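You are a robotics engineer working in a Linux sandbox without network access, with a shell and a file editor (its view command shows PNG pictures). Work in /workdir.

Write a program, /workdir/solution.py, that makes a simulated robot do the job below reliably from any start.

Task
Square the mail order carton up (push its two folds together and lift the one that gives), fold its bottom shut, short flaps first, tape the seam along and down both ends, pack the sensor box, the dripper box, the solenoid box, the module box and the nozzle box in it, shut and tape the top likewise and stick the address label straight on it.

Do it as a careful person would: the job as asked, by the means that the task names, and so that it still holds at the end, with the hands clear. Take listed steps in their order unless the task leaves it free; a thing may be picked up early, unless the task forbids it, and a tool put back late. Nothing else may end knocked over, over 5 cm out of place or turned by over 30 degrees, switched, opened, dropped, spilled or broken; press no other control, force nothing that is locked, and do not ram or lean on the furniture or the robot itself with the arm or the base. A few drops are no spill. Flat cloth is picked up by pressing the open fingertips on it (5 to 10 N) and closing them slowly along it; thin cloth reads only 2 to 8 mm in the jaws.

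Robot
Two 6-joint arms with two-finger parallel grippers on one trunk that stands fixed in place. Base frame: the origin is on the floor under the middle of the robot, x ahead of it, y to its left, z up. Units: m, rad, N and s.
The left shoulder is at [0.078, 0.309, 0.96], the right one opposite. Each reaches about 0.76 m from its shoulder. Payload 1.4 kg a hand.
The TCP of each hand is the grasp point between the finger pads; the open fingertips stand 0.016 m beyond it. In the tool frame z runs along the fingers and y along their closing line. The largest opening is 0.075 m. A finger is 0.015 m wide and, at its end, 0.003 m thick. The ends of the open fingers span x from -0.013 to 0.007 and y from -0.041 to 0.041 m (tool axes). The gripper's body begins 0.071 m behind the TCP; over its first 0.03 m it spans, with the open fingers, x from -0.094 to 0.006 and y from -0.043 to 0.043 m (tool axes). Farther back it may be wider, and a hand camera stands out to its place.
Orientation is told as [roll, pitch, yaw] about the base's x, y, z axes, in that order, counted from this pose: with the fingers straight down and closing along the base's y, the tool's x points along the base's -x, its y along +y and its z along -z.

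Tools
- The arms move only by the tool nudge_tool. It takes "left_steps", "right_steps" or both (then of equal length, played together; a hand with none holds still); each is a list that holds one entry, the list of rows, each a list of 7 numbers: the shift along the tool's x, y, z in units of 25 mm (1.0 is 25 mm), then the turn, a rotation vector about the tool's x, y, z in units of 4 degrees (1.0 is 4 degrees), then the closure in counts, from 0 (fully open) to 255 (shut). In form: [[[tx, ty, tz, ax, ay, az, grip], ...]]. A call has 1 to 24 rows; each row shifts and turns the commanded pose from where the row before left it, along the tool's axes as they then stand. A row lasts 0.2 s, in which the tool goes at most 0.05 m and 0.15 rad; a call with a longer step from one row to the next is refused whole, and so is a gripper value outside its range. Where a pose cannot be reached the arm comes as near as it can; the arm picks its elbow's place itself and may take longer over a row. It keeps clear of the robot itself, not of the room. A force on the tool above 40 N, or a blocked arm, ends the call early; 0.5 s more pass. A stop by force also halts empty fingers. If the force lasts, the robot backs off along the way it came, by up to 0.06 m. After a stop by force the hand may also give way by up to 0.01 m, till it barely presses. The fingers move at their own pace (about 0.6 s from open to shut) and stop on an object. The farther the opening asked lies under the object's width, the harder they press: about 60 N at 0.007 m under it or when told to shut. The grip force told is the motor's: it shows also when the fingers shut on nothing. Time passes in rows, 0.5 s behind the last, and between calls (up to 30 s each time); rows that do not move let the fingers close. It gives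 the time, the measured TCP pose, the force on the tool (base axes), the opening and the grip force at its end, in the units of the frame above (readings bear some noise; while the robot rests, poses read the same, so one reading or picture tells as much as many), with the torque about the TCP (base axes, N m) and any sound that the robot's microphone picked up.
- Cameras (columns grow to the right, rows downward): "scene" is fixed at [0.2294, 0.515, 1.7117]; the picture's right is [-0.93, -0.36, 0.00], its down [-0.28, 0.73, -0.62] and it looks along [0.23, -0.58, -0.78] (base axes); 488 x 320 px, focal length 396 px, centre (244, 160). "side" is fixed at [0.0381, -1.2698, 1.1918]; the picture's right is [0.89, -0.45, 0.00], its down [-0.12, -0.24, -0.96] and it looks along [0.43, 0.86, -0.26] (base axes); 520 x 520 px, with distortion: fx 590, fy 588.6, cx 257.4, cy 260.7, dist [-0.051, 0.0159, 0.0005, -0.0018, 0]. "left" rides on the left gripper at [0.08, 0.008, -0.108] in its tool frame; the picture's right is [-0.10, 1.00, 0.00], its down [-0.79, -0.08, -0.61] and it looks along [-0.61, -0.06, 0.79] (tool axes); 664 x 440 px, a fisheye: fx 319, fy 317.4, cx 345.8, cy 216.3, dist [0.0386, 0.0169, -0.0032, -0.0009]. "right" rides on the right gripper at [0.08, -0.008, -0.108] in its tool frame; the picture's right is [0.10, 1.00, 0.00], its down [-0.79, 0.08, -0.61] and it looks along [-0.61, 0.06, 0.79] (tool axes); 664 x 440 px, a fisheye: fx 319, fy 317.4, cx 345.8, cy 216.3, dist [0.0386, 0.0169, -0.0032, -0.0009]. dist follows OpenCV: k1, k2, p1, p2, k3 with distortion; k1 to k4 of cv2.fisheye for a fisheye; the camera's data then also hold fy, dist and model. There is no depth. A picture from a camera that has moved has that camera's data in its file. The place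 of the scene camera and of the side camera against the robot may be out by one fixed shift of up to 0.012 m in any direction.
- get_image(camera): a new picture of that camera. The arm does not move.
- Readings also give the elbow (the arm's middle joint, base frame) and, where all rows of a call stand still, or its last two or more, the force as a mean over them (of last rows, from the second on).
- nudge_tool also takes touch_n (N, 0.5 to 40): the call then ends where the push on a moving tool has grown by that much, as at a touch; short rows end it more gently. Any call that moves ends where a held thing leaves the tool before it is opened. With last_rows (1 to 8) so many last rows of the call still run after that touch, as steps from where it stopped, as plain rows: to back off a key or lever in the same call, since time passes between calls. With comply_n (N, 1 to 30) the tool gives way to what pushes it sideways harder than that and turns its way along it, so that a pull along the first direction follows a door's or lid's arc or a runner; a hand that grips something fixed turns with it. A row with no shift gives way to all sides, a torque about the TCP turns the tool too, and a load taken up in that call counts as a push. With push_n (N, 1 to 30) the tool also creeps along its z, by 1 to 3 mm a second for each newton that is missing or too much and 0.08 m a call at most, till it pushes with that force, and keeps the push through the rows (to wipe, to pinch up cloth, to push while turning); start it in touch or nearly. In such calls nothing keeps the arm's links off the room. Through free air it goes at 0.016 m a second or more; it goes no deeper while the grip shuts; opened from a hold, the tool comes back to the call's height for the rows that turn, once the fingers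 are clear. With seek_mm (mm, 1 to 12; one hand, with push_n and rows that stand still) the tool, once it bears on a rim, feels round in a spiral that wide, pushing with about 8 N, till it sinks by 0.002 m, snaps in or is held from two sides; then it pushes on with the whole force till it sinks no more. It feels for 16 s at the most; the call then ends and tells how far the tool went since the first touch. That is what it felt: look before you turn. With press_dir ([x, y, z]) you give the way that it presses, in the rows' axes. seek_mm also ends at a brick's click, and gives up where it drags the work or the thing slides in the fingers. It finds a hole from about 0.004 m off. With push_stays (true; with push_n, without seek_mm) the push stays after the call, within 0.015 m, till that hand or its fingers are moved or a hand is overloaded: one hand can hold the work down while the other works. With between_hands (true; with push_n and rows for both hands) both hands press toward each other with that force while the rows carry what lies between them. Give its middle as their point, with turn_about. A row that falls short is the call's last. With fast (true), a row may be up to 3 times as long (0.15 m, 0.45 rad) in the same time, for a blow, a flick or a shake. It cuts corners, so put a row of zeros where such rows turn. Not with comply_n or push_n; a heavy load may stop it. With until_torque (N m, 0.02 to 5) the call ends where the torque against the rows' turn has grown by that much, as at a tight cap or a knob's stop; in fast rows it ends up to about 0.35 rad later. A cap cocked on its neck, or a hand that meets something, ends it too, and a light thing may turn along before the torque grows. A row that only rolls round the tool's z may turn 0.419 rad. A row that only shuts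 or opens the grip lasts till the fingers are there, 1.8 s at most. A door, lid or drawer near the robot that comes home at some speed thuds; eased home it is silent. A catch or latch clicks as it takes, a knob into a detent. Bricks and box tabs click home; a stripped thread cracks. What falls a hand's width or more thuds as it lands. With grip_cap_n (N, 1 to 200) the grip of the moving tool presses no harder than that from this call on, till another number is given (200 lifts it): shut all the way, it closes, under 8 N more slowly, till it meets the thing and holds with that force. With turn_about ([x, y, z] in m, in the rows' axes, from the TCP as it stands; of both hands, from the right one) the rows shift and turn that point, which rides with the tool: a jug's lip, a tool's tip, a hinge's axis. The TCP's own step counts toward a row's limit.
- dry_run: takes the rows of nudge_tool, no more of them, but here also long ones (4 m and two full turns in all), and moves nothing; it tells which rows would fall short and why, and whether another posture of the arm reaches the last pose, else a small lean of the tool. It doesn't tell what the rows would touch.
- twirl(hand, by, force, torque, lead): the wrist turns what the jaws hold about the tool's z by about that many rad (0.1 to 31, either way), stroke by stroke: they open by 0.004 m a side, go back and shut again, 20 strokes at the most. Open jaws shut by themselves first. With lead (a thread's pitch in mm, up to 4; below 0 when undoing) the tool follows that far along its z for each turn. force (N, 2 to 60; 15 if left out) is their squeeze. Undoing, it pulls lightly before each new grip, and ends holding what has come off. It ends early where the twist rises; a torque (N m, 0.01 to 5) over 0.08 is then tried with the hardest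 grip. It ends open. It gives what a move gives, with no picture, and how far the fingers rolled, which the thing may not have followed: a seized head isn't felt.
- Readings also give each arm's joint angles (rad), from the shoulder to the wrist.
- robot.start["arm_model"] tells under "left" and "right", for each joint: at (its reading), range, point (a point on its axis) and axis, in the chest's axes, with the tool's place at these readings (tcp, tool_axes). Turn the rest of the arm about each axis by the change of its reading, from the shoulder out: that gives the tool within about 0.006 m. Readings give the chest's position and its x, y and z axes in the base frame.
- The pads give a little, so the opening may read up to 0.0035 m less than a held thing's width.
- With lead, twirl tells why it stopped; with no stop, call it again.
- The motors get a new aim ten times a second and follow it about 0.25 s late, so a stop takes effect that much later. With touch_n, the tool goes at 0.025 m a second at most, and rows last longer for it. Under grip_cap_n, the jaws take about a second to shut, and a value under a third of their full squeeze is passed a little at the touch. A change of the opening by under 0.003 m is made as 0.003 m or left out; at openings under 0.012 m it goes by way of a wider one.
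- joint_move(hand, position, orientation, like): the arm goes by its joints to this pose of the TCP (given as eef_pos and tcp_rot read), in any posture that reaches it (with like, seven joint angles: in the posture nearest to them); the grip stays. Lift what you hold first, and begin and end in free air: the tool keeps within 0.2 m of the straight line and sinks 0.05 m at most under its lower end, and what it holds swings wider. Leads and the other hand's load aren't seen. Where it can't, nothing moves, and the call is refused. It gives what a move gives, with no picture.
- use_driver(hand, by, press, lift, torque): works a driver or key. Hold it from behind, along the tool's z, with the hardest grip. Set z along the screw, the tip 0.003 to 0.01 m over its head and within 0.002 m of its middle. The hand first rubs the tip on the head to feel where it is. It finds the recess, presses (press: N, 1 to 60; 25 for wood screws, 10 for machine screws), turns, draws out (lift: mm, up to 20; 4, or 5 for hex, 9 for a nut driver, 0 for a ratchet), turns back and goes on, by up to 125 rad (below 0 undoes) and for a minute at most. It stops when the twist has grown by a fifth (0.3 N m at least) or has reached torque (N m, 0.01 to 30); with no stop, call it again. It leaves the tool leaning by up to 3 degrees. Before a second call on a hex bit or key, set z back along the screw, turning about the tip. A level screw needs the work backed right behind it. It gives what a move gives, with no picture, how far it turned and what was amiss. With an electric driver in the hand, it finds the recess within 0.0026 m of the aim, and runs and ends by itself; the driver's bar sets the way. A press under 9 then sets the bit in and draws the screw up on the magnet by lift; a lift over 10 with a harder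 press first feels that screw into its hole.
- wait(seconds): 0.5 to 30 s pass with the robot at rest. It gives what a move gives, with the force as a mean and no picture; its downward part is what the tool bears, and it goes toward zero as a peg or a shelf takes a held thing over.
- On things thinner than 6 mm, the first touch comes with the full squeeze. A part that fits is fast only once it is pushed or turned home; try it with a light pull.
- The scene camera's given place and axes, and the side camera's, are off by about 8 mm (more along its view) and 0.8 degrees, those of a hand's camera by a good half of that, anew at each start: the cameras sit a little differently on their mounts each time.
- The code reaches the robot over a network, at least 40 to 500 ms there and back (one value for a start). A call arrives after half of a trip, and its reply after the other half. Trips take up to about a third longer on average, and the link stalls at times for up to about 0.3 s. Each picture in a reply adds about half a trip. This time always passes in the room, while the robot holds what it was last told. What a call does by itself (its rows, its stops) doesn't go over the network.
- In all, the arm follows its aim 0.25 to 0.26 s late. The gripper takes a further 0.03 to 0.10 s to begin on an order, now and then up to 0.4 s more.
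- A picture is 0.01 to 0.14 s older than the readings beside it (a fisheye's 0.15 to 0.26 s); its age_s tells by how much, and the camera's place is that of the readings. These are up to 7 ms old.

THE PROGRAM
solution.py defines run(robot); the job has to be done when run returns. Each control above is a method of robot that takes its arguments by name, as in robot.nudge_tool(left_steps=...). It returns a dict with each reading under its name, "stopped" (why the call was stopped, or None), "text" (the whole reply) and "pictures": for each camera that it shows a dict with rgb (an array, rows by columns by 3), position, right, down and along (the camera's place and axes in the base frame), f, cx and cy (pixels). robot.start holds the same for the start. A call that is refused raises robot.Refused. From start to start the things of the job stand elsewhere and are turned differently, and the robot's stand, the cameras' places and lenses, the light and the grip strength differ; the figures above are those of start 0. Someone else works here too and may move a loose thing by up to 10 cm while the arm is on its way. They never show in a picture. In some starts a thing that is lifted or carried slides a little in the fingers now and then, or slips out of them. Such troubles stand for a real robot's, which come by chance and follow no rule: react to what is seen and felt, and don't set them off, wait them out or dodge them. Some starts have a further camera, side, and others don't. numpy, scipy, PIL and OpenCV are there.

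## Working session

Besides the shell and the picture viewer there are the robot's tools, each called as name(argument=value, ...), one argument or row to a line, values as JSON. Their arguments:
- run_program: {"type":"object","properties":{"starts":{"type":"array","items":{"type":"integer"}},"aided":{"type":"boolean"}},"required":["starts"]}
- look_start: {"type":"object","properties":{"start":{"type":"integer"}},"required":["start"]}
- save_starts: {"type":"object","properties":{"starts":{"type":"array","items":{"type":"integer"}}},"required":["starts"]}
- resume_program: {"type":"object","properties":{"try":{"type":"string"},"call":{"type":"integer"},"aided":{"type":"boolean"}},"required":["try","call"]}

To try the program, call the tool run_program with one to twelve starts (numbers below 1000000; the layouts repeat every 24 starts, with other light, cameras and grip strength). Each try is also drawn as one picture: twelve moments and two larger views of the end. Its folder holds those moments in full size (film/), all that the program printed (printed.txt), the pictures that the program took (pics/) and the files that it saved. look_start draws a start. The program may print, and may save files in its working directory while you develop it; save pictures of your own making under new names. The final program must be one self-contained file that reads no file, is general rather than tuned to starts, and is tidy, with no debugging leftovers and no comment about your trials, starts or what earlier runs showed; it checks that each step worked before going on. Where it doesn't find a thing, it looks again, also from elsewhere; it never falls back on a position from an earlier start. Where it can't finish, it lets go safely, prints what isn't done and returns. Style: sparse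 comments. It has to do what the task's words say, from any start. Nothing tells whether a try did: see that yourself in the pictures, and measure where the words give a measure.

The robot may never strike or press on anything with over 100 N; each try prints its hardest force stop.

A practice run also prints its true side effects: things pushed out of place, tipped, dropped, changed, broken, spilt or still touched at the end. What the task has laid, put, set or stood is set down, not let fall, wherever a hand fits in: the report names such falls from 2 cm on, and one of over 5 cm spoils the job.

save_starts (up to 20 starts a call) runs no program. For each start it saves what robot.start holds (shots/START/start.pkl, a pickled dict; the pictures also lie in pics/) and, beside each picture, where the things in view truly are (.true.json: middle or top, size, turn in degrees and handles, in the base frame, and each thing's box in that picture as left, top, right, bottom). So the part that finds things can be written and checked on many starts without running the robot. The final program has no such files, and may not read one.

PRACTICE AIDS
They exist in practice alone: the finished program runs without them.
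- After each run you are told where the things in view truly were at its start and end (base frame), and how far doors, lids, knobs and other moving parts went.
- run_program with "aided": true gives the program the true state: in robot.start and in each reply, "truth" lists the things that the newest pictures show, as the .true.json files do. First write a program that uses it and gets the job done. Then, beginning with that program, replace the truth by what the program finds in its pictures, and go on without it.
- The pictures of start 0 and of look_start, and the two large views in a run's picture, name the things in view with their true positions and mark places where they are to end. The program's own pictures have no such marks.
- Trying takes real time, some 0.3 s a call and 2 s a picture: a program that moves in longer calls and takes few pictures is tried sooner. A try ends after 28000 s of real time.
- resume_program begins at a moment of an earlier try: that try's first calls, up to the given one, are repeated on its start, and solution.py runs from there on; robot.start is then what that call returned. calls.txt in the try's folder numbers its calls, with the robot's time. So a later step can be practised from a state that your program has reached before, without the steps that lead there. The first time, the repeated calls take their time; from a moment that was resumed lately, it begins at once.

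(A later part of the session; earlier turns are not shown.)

View /workdir/tmp/o.png

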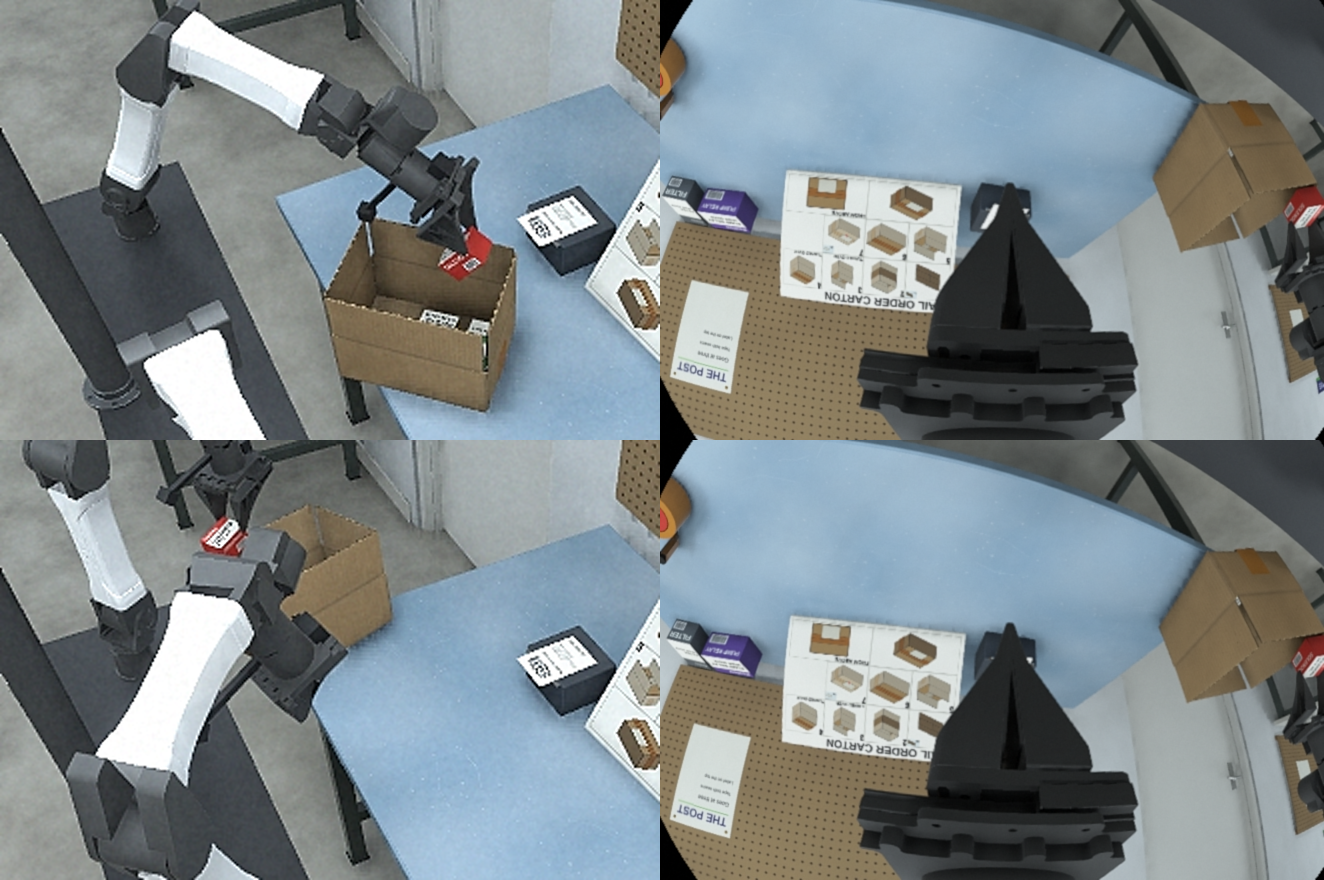

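```bash
cd /workdir && sed -n 1,300p src/see.py
```

```text
# ---------------------------------------------------------------- finding things in pictures
# colours as log(R/G) and log(B/G), counted from the table's
COLOURS = [("table", 0, 0), ("grey", 0.13, -0.12), ("card", 0.33, -0.41), ("tape", 0.52, -0.7), ("red", 0.9, -0.13), ("red", 0.55, -0.13),
           ("blue", -0.3, 0.4), ("green", -0.5, -0.42), ("green", -0.2, -0.3), ("teal", -0.5, -0.09), ("yellow", 0.33, -0.95),
           ("yellow", 0.22, -0.6), ("purple", 0.33, 0.48)]
KINDS = [*dict.fromkeys(colour[0] for colour in COLOURS), "white", "dark", "hidden"]
KIND_OF = np.array([KINDS.index(colour[0]) for colour in COLOURS], np.uint8)[
    norm(grid(*[np.arange(-80, 80) / 50] * 2).T[:, None] - [colour[1:] for colour in COLOURS]).argmin(1)].reshape(160, 160)
TABLE_SPOTS = grid(np.linspace(0.38, 0.8, 30), np.linspace(-0.75, 0.35, 70), (TABLE,)).T


def worth(rest=-0.25, **given):
    """What a point of a model gains by falling on each kind of pixel."""
    return np.array([{"table": -1, "dark": 0, "hidden": 0, **given}.get(kind, rest) for kind in KINDS], np.float32)


def among(*kinds):
    return np.isin(KINDS, kinds)


def table_colour(tone):
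    """The table's colour in a picture that shows much of the carton too: the two lie a known step apart."""
    cells = tone[::3, ::3].reshape(-1, 3)
    counts = cv2.GaussianBlur(np.histogram2d(*cells[cells[:, 2] > 4.2, :2].T, 80, [[-0.8, 0.8]] * 2)[0], (0, 0), 1)
    both = counts * np.roll(counts, (-16, 20), (0, 1))
    return np.r_[np.array(divmod(both.argmax(), 80)) * 0.02 - 0.79, 5.0]


class Shot(View):
    """A picture whose pixels are sorted by colour; the robot, given as spheres, hides some."""

    def __init__(self, pic, T, spheres, tint=None):
        super().__init__(pic)
        self.T = T
        logs = np.log(cv2.GaussianBlur(self.rgb.astype(np.float32), (0, 0), 0.7) + 8)
        tone = logs @ np.array([[1, 0, 1 / 3], [-1, -1, 1 / 3], [0, 1, 1 / 3]], np.float32)
        uv = self.project(TABLE_SPOTS)
        table = self.sample(tone, uv[np.all((uv > 0) & (uv < self.size - 1), 1)])[0]
        self.tint = table_colour(tone) if tint is None else tint
        like = table[(norm(table[:, :2] - self.tint[:2]) < 0.05) & (table[:, 2] > 4.2)]
        if len(like) > 40:
            self.tint = np.median(like, 0)
        self.tone = tone - self.tint.astype(np.float32)
        u, v, light = cv2.split(self.tone)
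        self.kind = KIND_OF[tuple(np.clip(c * 50 + 80.5, 0, 159).astype(np.int16) for c in (u, v))]
        self.kind[(self.kind == 1) & (light > 0.08) | (self.kind < 2) & (logs[..., 0] > 5.49)] = KINDS.index("white")
        self.kind[(self.kind < 2) & (light < -0.6)] = KINDS.index("dark")
        self.kind[cv2.morphologyEx((self.kind == 0).astype(np.uint8), cv2.MORPH_TOPHAT, np.ones((5, 5))) > 0] = KINDS.index("grey")
        near = np.zeros_like(self.kind)
        for level, swell in ((1, 1.9), (2, 1.1)):
            for centre, p, radius in zip(self.project(spheres[0]), apply(inv(T), spheres[0]), spheres[1]):
                if p[2] > 0.3 * norm(p) and norm(p) > radius + 0.03:
                    cv2.circle(near, centre.astype(int).tolist(), int(self.f[0] * (swell * radius / norm(p) + 0.012 * (3 - level))), level, -1)
        self.kind[near + (self.kind == KINDS.index("dark")) > 1] = KINDS.index("hidden")
        self.kind[[0, -1]] = self.kind[:, [0, -1]] = KINDS.index("hidden")

    def hide(self, carton):
        """Counts what the carton covers as out of sight."""
        rows, columns = np.nonzero(among("card", "tape", "dark")[self.kind])
        covered = np.isfinite(hit_depth(self.T[:3, 3], self.rays(np.c_[columns, rows]), *carton.plates()))
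        self.kind[rows[covered], columns[covered]] = KINDS.index("hidden")
        return self

    def kinds(self, uv):
        at = np.clip(uv + 0.5, 0, self.size - 1).astype(np.int32)
        return self.kind[at[..., 1], at[..., 0]]

    def edges(self, uv, normal, span, inside, rim):
        """Looks along normals for an edge of a thing of the inside colours: gives its offset, its strength, and if it could show."""
        t = np.arange(-math.ceil(span.max()) - 3, math.ceil(span.max()) + 4.0)
        line = uv[:, None] + normal[:, None] * t[:, None]
        aside = normal[:, None, ::-1] * [1.0, -1.0]
        tone = sum(self.sample(self.tone, line + k * aside) for k in (-1.2, 0, 1.2)) / 3
        step = norm((tone[:, 3:-1] - tone[:, 1:-3]) * [1.5, 1.5, 1])
        before, here, after = step[:, :-2], step[:, 1:-1], step[:, 2:]
        kind, t = self.kinds(line), t[3:-3]
        blind = among("hidden", *["dark"] * (not inside[KINDS.index("white")]))[kind]
        inner, outer = inside[kind[:, :-6]] | inside[kind[:, 1:-5]], inside[kind[:, 6:]] & inside[kind[:, 5:-1]]
        fits = np.where(rim[:, None], inner & ~outer & ~blind[:, 6:], (inner | outer) & (kind[:, 3:-3] != len(KINDS) - 1))
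        strength = np.minimum(here / 0.3, 1) * (fits & (here >= before) & (here >= after) & (np.abs(t) <= span[:, None]))
        rows, k = np.arange(len(uv)), np.argmax(strength / (1 + (t / span[:, None]) ** 2), 1)
        a, b, c = before[rows, k], here[rows, k], after[rows, k]
        middle = len(t) // 2
        return t[k] + 0.5 * (a - c) / np.minimum(a - 2 * b + c, -1e-6), strength[rows, k], ~blind[:, middle:middle + 7:6].any(1)


def hit_depth(origin, dirs, poses, halves):
    """Distance along each ray to the nearest box (inf where it misses all)."""
    o = ((origin - poses[:, None, :3, 3]) @ poses[:, :3, :3])[:, 0].T[..., None]
    per = 1 / (np.moveaxis(poses[:, :3, :3], 2, 0) @ dirs.T + 1e-12)
    middle, half = -o * per, np.abs(halves.T[..., None] * per)
    near, far = (middle - half).max(0), (middle + half).min(0)
    return np.where((near <= far) & (far > 0), near, np.inf).min(0)


def edge_samples(halves, step):
    """Points along the boxes' edges: box index, place and direction in the box's frame."""
    parts = []
    for (box, half), a in itertools.product(enumerate(halves), range(3)):
        if half[a] > 0.005:
            n = max(2, int(2 * half[a] / step))
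            pts = np.roll(grid((np.arange(n) + 0.5) / n * 2 - 1, (-1, 1), (-1, 1)).T, a, 1) * half
            parts.append((np.full(len(pts), box), pts, np.tile(np.eye(3)[a], (len(pts), 1))))
    return [np.concatenate(part) for part in zip(*parts)]


def place(poses, idx, pts):
    T = np.take(poses[..., :3, :], idx, -3)
    return T[..., 0] * pts[:, :1] + T[..., 1] * pts[:, 1:2] + T[..., 2] * pts[:, 2:] + T[..., 3]


def in_view(shot, points, ahead, poses, halves):
    """Pixels, picture normals and distances of edge points, and which of them the boxes leave in view."""
    uv = shot.project(points)
    along = shot.project(ahead) - uv
    rays, far = unit(points - shot.T[:3, 3]), norm(points - shot.T[:3, 3])
    seen = np.all((uv > 4) & (uv < shot.size - 5), 1) & (norm(along) * far > 0.25 * shot.f[0] * norm(ahead - points))
    seen &= hit_depth(shot.T[:3, 3], rays, poses, halves) > far - 0.002
    return uv, unit(along[:, ::-1] * [1, -1] + 1e-9), far, seen


def scan(shots, points, gains, make, axes, count=1):
    """Searches a grid for poses at which the points fall well on their colours; gives the best few with their scores."""
    gains = np.broadcast_to(gains, (len(points), len(KINDS)))

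    def score(X):
        T = make(X)
        P = points @ np.swapaxes(T[:, :3, :3], 1, 2) + T[:, None, :3, 3]
        return sum(gains[np.arange(len(points)), shot.kinds(shot.project(P))].mean(1) for shot in shots)

    cells, step = grid(*axes).T, np.array([axis[1] - axis[0] for axis in axes])
    moves, scores, found = grid(*[(-1, 0, 1)] * len(axes)).T * step, score(cells), []
    for _ in range(count):
        X = cells[np.argsort(-scores)[:12]]
        for level in (2, 4):
            X = np.unique((X[:, None] + moves / level).reshape(-1, len(axes)), axis=0)
            rated = score(X)
            X = X[np.argsort(-rated)[:12]]
        found.append((X[0], rated.max()))
        scores[np.all(np.abs(cells - X[0]) < 2.1 * step, 1)] = -np.inf
    return found


def fit(shots, shape, halves, sigma, inside, spans, x=None, inner=False, step=0.008):
    """Fits the parameters of boxes to the edges in the shots; gives them, their information and the share of the outline found."""
    idx, pts, dirs = edge_samples(halves, step)
    prior = np.diag(np.asarray(sigma, float) ** -2)
    x = np.zeros(len(sigma)) if x is None else x
    for span in spans:
        poses = np.array([shape(x + 1e-4 * e) for e in np.eye(len(x) + 1, len(x), -1)])
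        points, ahead = place(poses, idx, pts), place(poses[0], idx, pts + 0.002 * dirs)
        rows = []
        for shot in shots:
            uv, normal, far, seen = in_view(shot, points[0], ahead, poses[0], halves)
            k = np.flatnonzero(seen)
            if len(k) > 3:
                rays = shot.rays(uv[k] + normal[k] * np.array([0.1, 2.5, -0.1, -2.5])[:, None, None]).reshape(-1, 3)
                plus, minus = np.isfinite(hit_depth(shot.T[:3, 3], rays, poses[0], halves)).reshape(2, 2, -1).any(1)
                normal[k[plus]] *= -1
                k, rim = k[inner | (plus != minus)], (plus != minus)[inner | (plus != minus)]
            if len(k) > 3:
                reach = np.maximum(span * shot.f[0] / far[k], 2.5)
                slopes = ((shot.project(points[1:, k]) - uv[k]) * normal[k]).sum(-1).T / 1e-4
                rows.append((slopes, reach, rim, *shot.edges(uv[k], normal[k], reach, inside, rim)))
        if not rows:
            return x, prior, 0.0
        J, reach, rim, offset, strength, open_view = (np.concatenate(column) for column in zip(*rows))
        dx = np.zeros(len(x))
        for share in (0.6, 0.4, 0.25, 0.25):
            scale = np.maximum(share * reach, 0.8)
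            weight = strength * np.where(rim, 1, 0.4) / (scale ** 2 + (offset - J @ dx) ** 2) / (1 + ((offset - J @ dx) / scale) ** 2 / 4)
            info = (J.T * weight) @ J / 4 + prior
            dx = np.linalg.solve(info, J.T @ (weight * offset) / 4 - prior @ x)
        x = x + dx
    found = (strength > 0.3) & (np.abs(offset - J @ dx) < 0.6 * reach)
    return x, info, (found & rim & open_view).sum() / ((rim & open_view).sum() + 6)


def planar(x):
    x = np.asarray(x, float)
    return pose(x[..., :3] * [1, 1, 0], rz(x[..., 2]))


def placed(x):
    """A shift over the table and a turn; with six numbers, also a rise and two tilts."""
    return planar(x) if x.shape[-1] == 3 else planar(x) @ pose(x[..., 3:4] * EZ, ry(x[..., 4]) @ rx(x[..., 5]))


def face_points(poses, halves, count):
    """Points strewn over the boxes' faces, the more the nearer to an edge."""
    rng = np.random.default_rng(1)
    areas = (np.prod(halves, -1, keepdims=True) / halves).ravel()
    box, axis = np.divmod(np.searchsorted(np.cumsum(areas) / areas.sum(), (np.arange(count) + 0.5) / count), 3)
    pts = np.sin(rng.uniform(-1.3, 1.3, (count, 3)))
    pts[np.arange(count), axis] = np.where(axis == 2, 1, np.sign(pts[np.arange(count), axis]))
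    return place(np.asarray(poses), box, pts * np.asarray(halves)[box])


# ---------------------------------------------------------------- the things on the table
BOXES = {"sensor": ("blue", (0.085, 0.05, 0.04)), "dripper": ("green", (0.075, 0.048, 0.035)), "solenoid": ("red", (0.065, 0.045, 0.04)),
         "module": ("teal", (0.06, 0.042, 0.032)), "nozzle": ("yellow", (0.06, 0.04, 0.03))}
CARD_COLOURS, ON_CARD = among("card", "tape"), worth(-0.7, card=0.4, tape=0)
LABEL, LABEL_HIGH = np.array([0.057, 0.038, 0.0002]), TABLE + 0.075
FEEDER = pose([0.026, 0, -0.0375]), np.array([0.059, 0.06, 0.0375])
GUN_HIGH, HUB, HANDLE = TABLE + 0.029, (np.array([0.036, 0.008, 0.026]), 0.036), (pose([-0.089, -0.0175, 0]), np.array([0.063, 0.009, 0.015]))
BOARD = pose([0, 0, 0], ry(-60 * D2R)) @ pose([0.15, 0, 0]), np.array([0.152, 0.212, 0.001])


def around(centre, reach, step):
    return centre + np.arange(-math.ceil(reach / step), math.ceil(reach / step) + 1) * step


def surest(finds):
    return max(finds, key=lambda found: found[-1])


def find(shots, parts, colours, points, gains, high, axes, guess, spans=(0.008, 0.004, 0.003), marks=()):
    """Finds a thing that stands on the table: its pose, its half sizes and how sure that is.

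    Away from where it is expected, a find counts only as far as one picture shows the whole thing from near by.
    Marks are groups of points that have to show its colours wherever they are in view.
    """
    poses, halves = (np.array(column) for column in zip(*parts))
    sigma = (0.008, 0.008, 0.15, 0.008, 0.15, 0.15)[:len(axes)]

    def settled(T):
        x, _, share = fit(shots, lambda x: T @ placed(x) @ poses, halves, sigma, among(*colours), spans, step=0.005)
        T = T @ placed(x)
        if len(x) > 3 and T[2, 3] - np.abs(T[2, :3]) @ halves[0] < TABLE - 0.005:
            share = 0.0
        for mark in marks:
            kinds = np.concatenate([shot.kinds(shot.project(apply(T, mark))) for shot in shots])
            share *= min(1, (2 * among(*colours)[kinds].sum() + 2) / ((~among("dark", "hidden"))[kinds].sum() + 1))
        if guess is not None and np.all(np.array(apart(T, guess)) < [0.015, 0.15]):
            return T, halves[0], 1.2 * share
        sight = max(np.mean(shot.kinds(shot.project(apply(T, points))) != KINDS.index("hidden"))
                    * min(1, shot.f[0] / norm(T[:3, 3] - shot.T[:3, 3]) / 600) ** 0.5 for shot in shots)
        return T, halves[0], share * min(1, sight / 0.85) ** 2

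    starts = [pose(high * EZ) @ placed(x) for x, _ in scan(shots, points, gains, lambda X: pose(high * EZ) @ placed(X), axes, 4)]
    return surest(settled(T) for T in starts + ([] if guess is None or abs(guess[2, 3] - high) > 0.001 else [guess]))


def area(centre, reach, step):
    return [around(c, r, step) for c, r in zip(centre, np.broadcast_to(reach, 2))]


def find_box(shots, name, centre, reach, guess=None):
    """Finds a box by its colour, on its bottom or, failing that, on a side, on an end or leaning on something."""
    colour, size = BOXES[name]
    lump = face_points([np.eye(4)], [0.4 * np.array(size)], 33)
    spot, amount = scan(shots, lump, worth(0, table=0, **{colour: 1}), lambda X: pose(np.c_[X, np.full(len(X), TABLE + 0.02)]),
                        area(centre, reach, 0.015))[0]
    gains, finds = worth(-0.4, white=0.35, grey=0.2, **{colour: 0.5}), []
    level = [*area(spot, 0.04, 0.008), np.arange(12) * math.pi / 12]
    leaning = [*area(spot, 0.03, 0.012), np.arange(8) * math.pi / 8, np.arange(1, 4) * 0.012, *[around(0, 0.7, 0.35)] * 2]
    for order, axes, doubt in (((0, 1, 2), level, 0), ((0, 2, 1), level, 0.1), ((2, 1, 0), level, 0.1), ((0, 1, 2), leaning, 0.15), ((0, 2, 1), leaning, 0.2)):
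        if finds and (amount < 0.08 or surest(finds)[2] > (0.75 if axes is level else 0.45 * (guess is not None))):
            break
        half = np.take(size, order) / 2
        points = face_points([np.eye(4)], [half], 100) if axes is level else 0.95 * half * grid(*[(-1, 0, 1)] * 3).T
        T, _, share = find(shots, [(np.eye(4), half)], (colour, "white"), points, gains, TABLE + half[2], axes, guess, (0.012, 0.007, 0.004, 0.003))
        finds.append((T, half, share * (amount > 0.08) - doubt))
    return surest(finds)


def find_gun(shots, centre, reach, guess=None):
    middle, radius = HUB
    ring = rz(np.arange(12) * math.pi / 6)[..., 0]
    hub = [(pose(middle, rz(k * math.pi / 6)), radius * np.array([0.975, 0.26, 0.03])) for k in range(6)]
    red = np.vstack([middle + 0.8 * radius * ring, face_points(*zip(HANDLE), 30)])
    gains = np.array([worth(red=1)] * len(red) + [worth(tape=1, card=0.7)] * len(ring))
    return find(shots, [HANDLE, *hub], ("red",), np.vstack([red, middle + 0.047 * ring]), gains, GUN_HIGH,
                [*area(centre, reach, 0.02), around(0, 3, 0.2)], guess, marks=np.split(red, [len(ring)]))


def find_feeder(shots, centre, reach, guess=None):
    sheet, sides = face_points([np.eye(4)], [LABEL], 50), face_points(*zip(FEEDER), 90)
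    sides = sides[(sides[:, 2] < -0.04) & (sides[:, 0] > 0)]
    gains = np.array([worth(white=0.6, grey=0.3, dark=-0.3)] * len(sheet) + [worth(-0.5, dark=0.6, table=-0.7)] * len(sides))
    return find(shots, [(np.eye(4), LABEL)], ("white",), np.vstack([sheet, sides]), gains, LABEL_HIGH,
                [*area(centre, reach, 0.02), around(0, 1.2, 0.2)], guess)


def fit_label(shot, P):
    """The label's pose as one near picture shows it, if it does."""
    def moved(x):
        return P @ planar(x) @ pose(x[3] * EZ)

    x, _, share = fit([shot], lambda x: moved(x)[None], LABEL[None], (0.01, 0.01, 0.1, 0.001), among("white"), (0.012, 0.006, 0.003), step=0.004)
    return moved(x) if share > 0.6 else P


def label_share(shot, P):
    """How much of a label's outline at this pose shows as paper."""
    points = apply(P, grid(*np.outer(LABEL[:2], np.linspace(-0.9, 0.9, 9)), (0,)).T)
    return np.mean(among("white", "grey")[shot.kinds(shot.project(points))])
```

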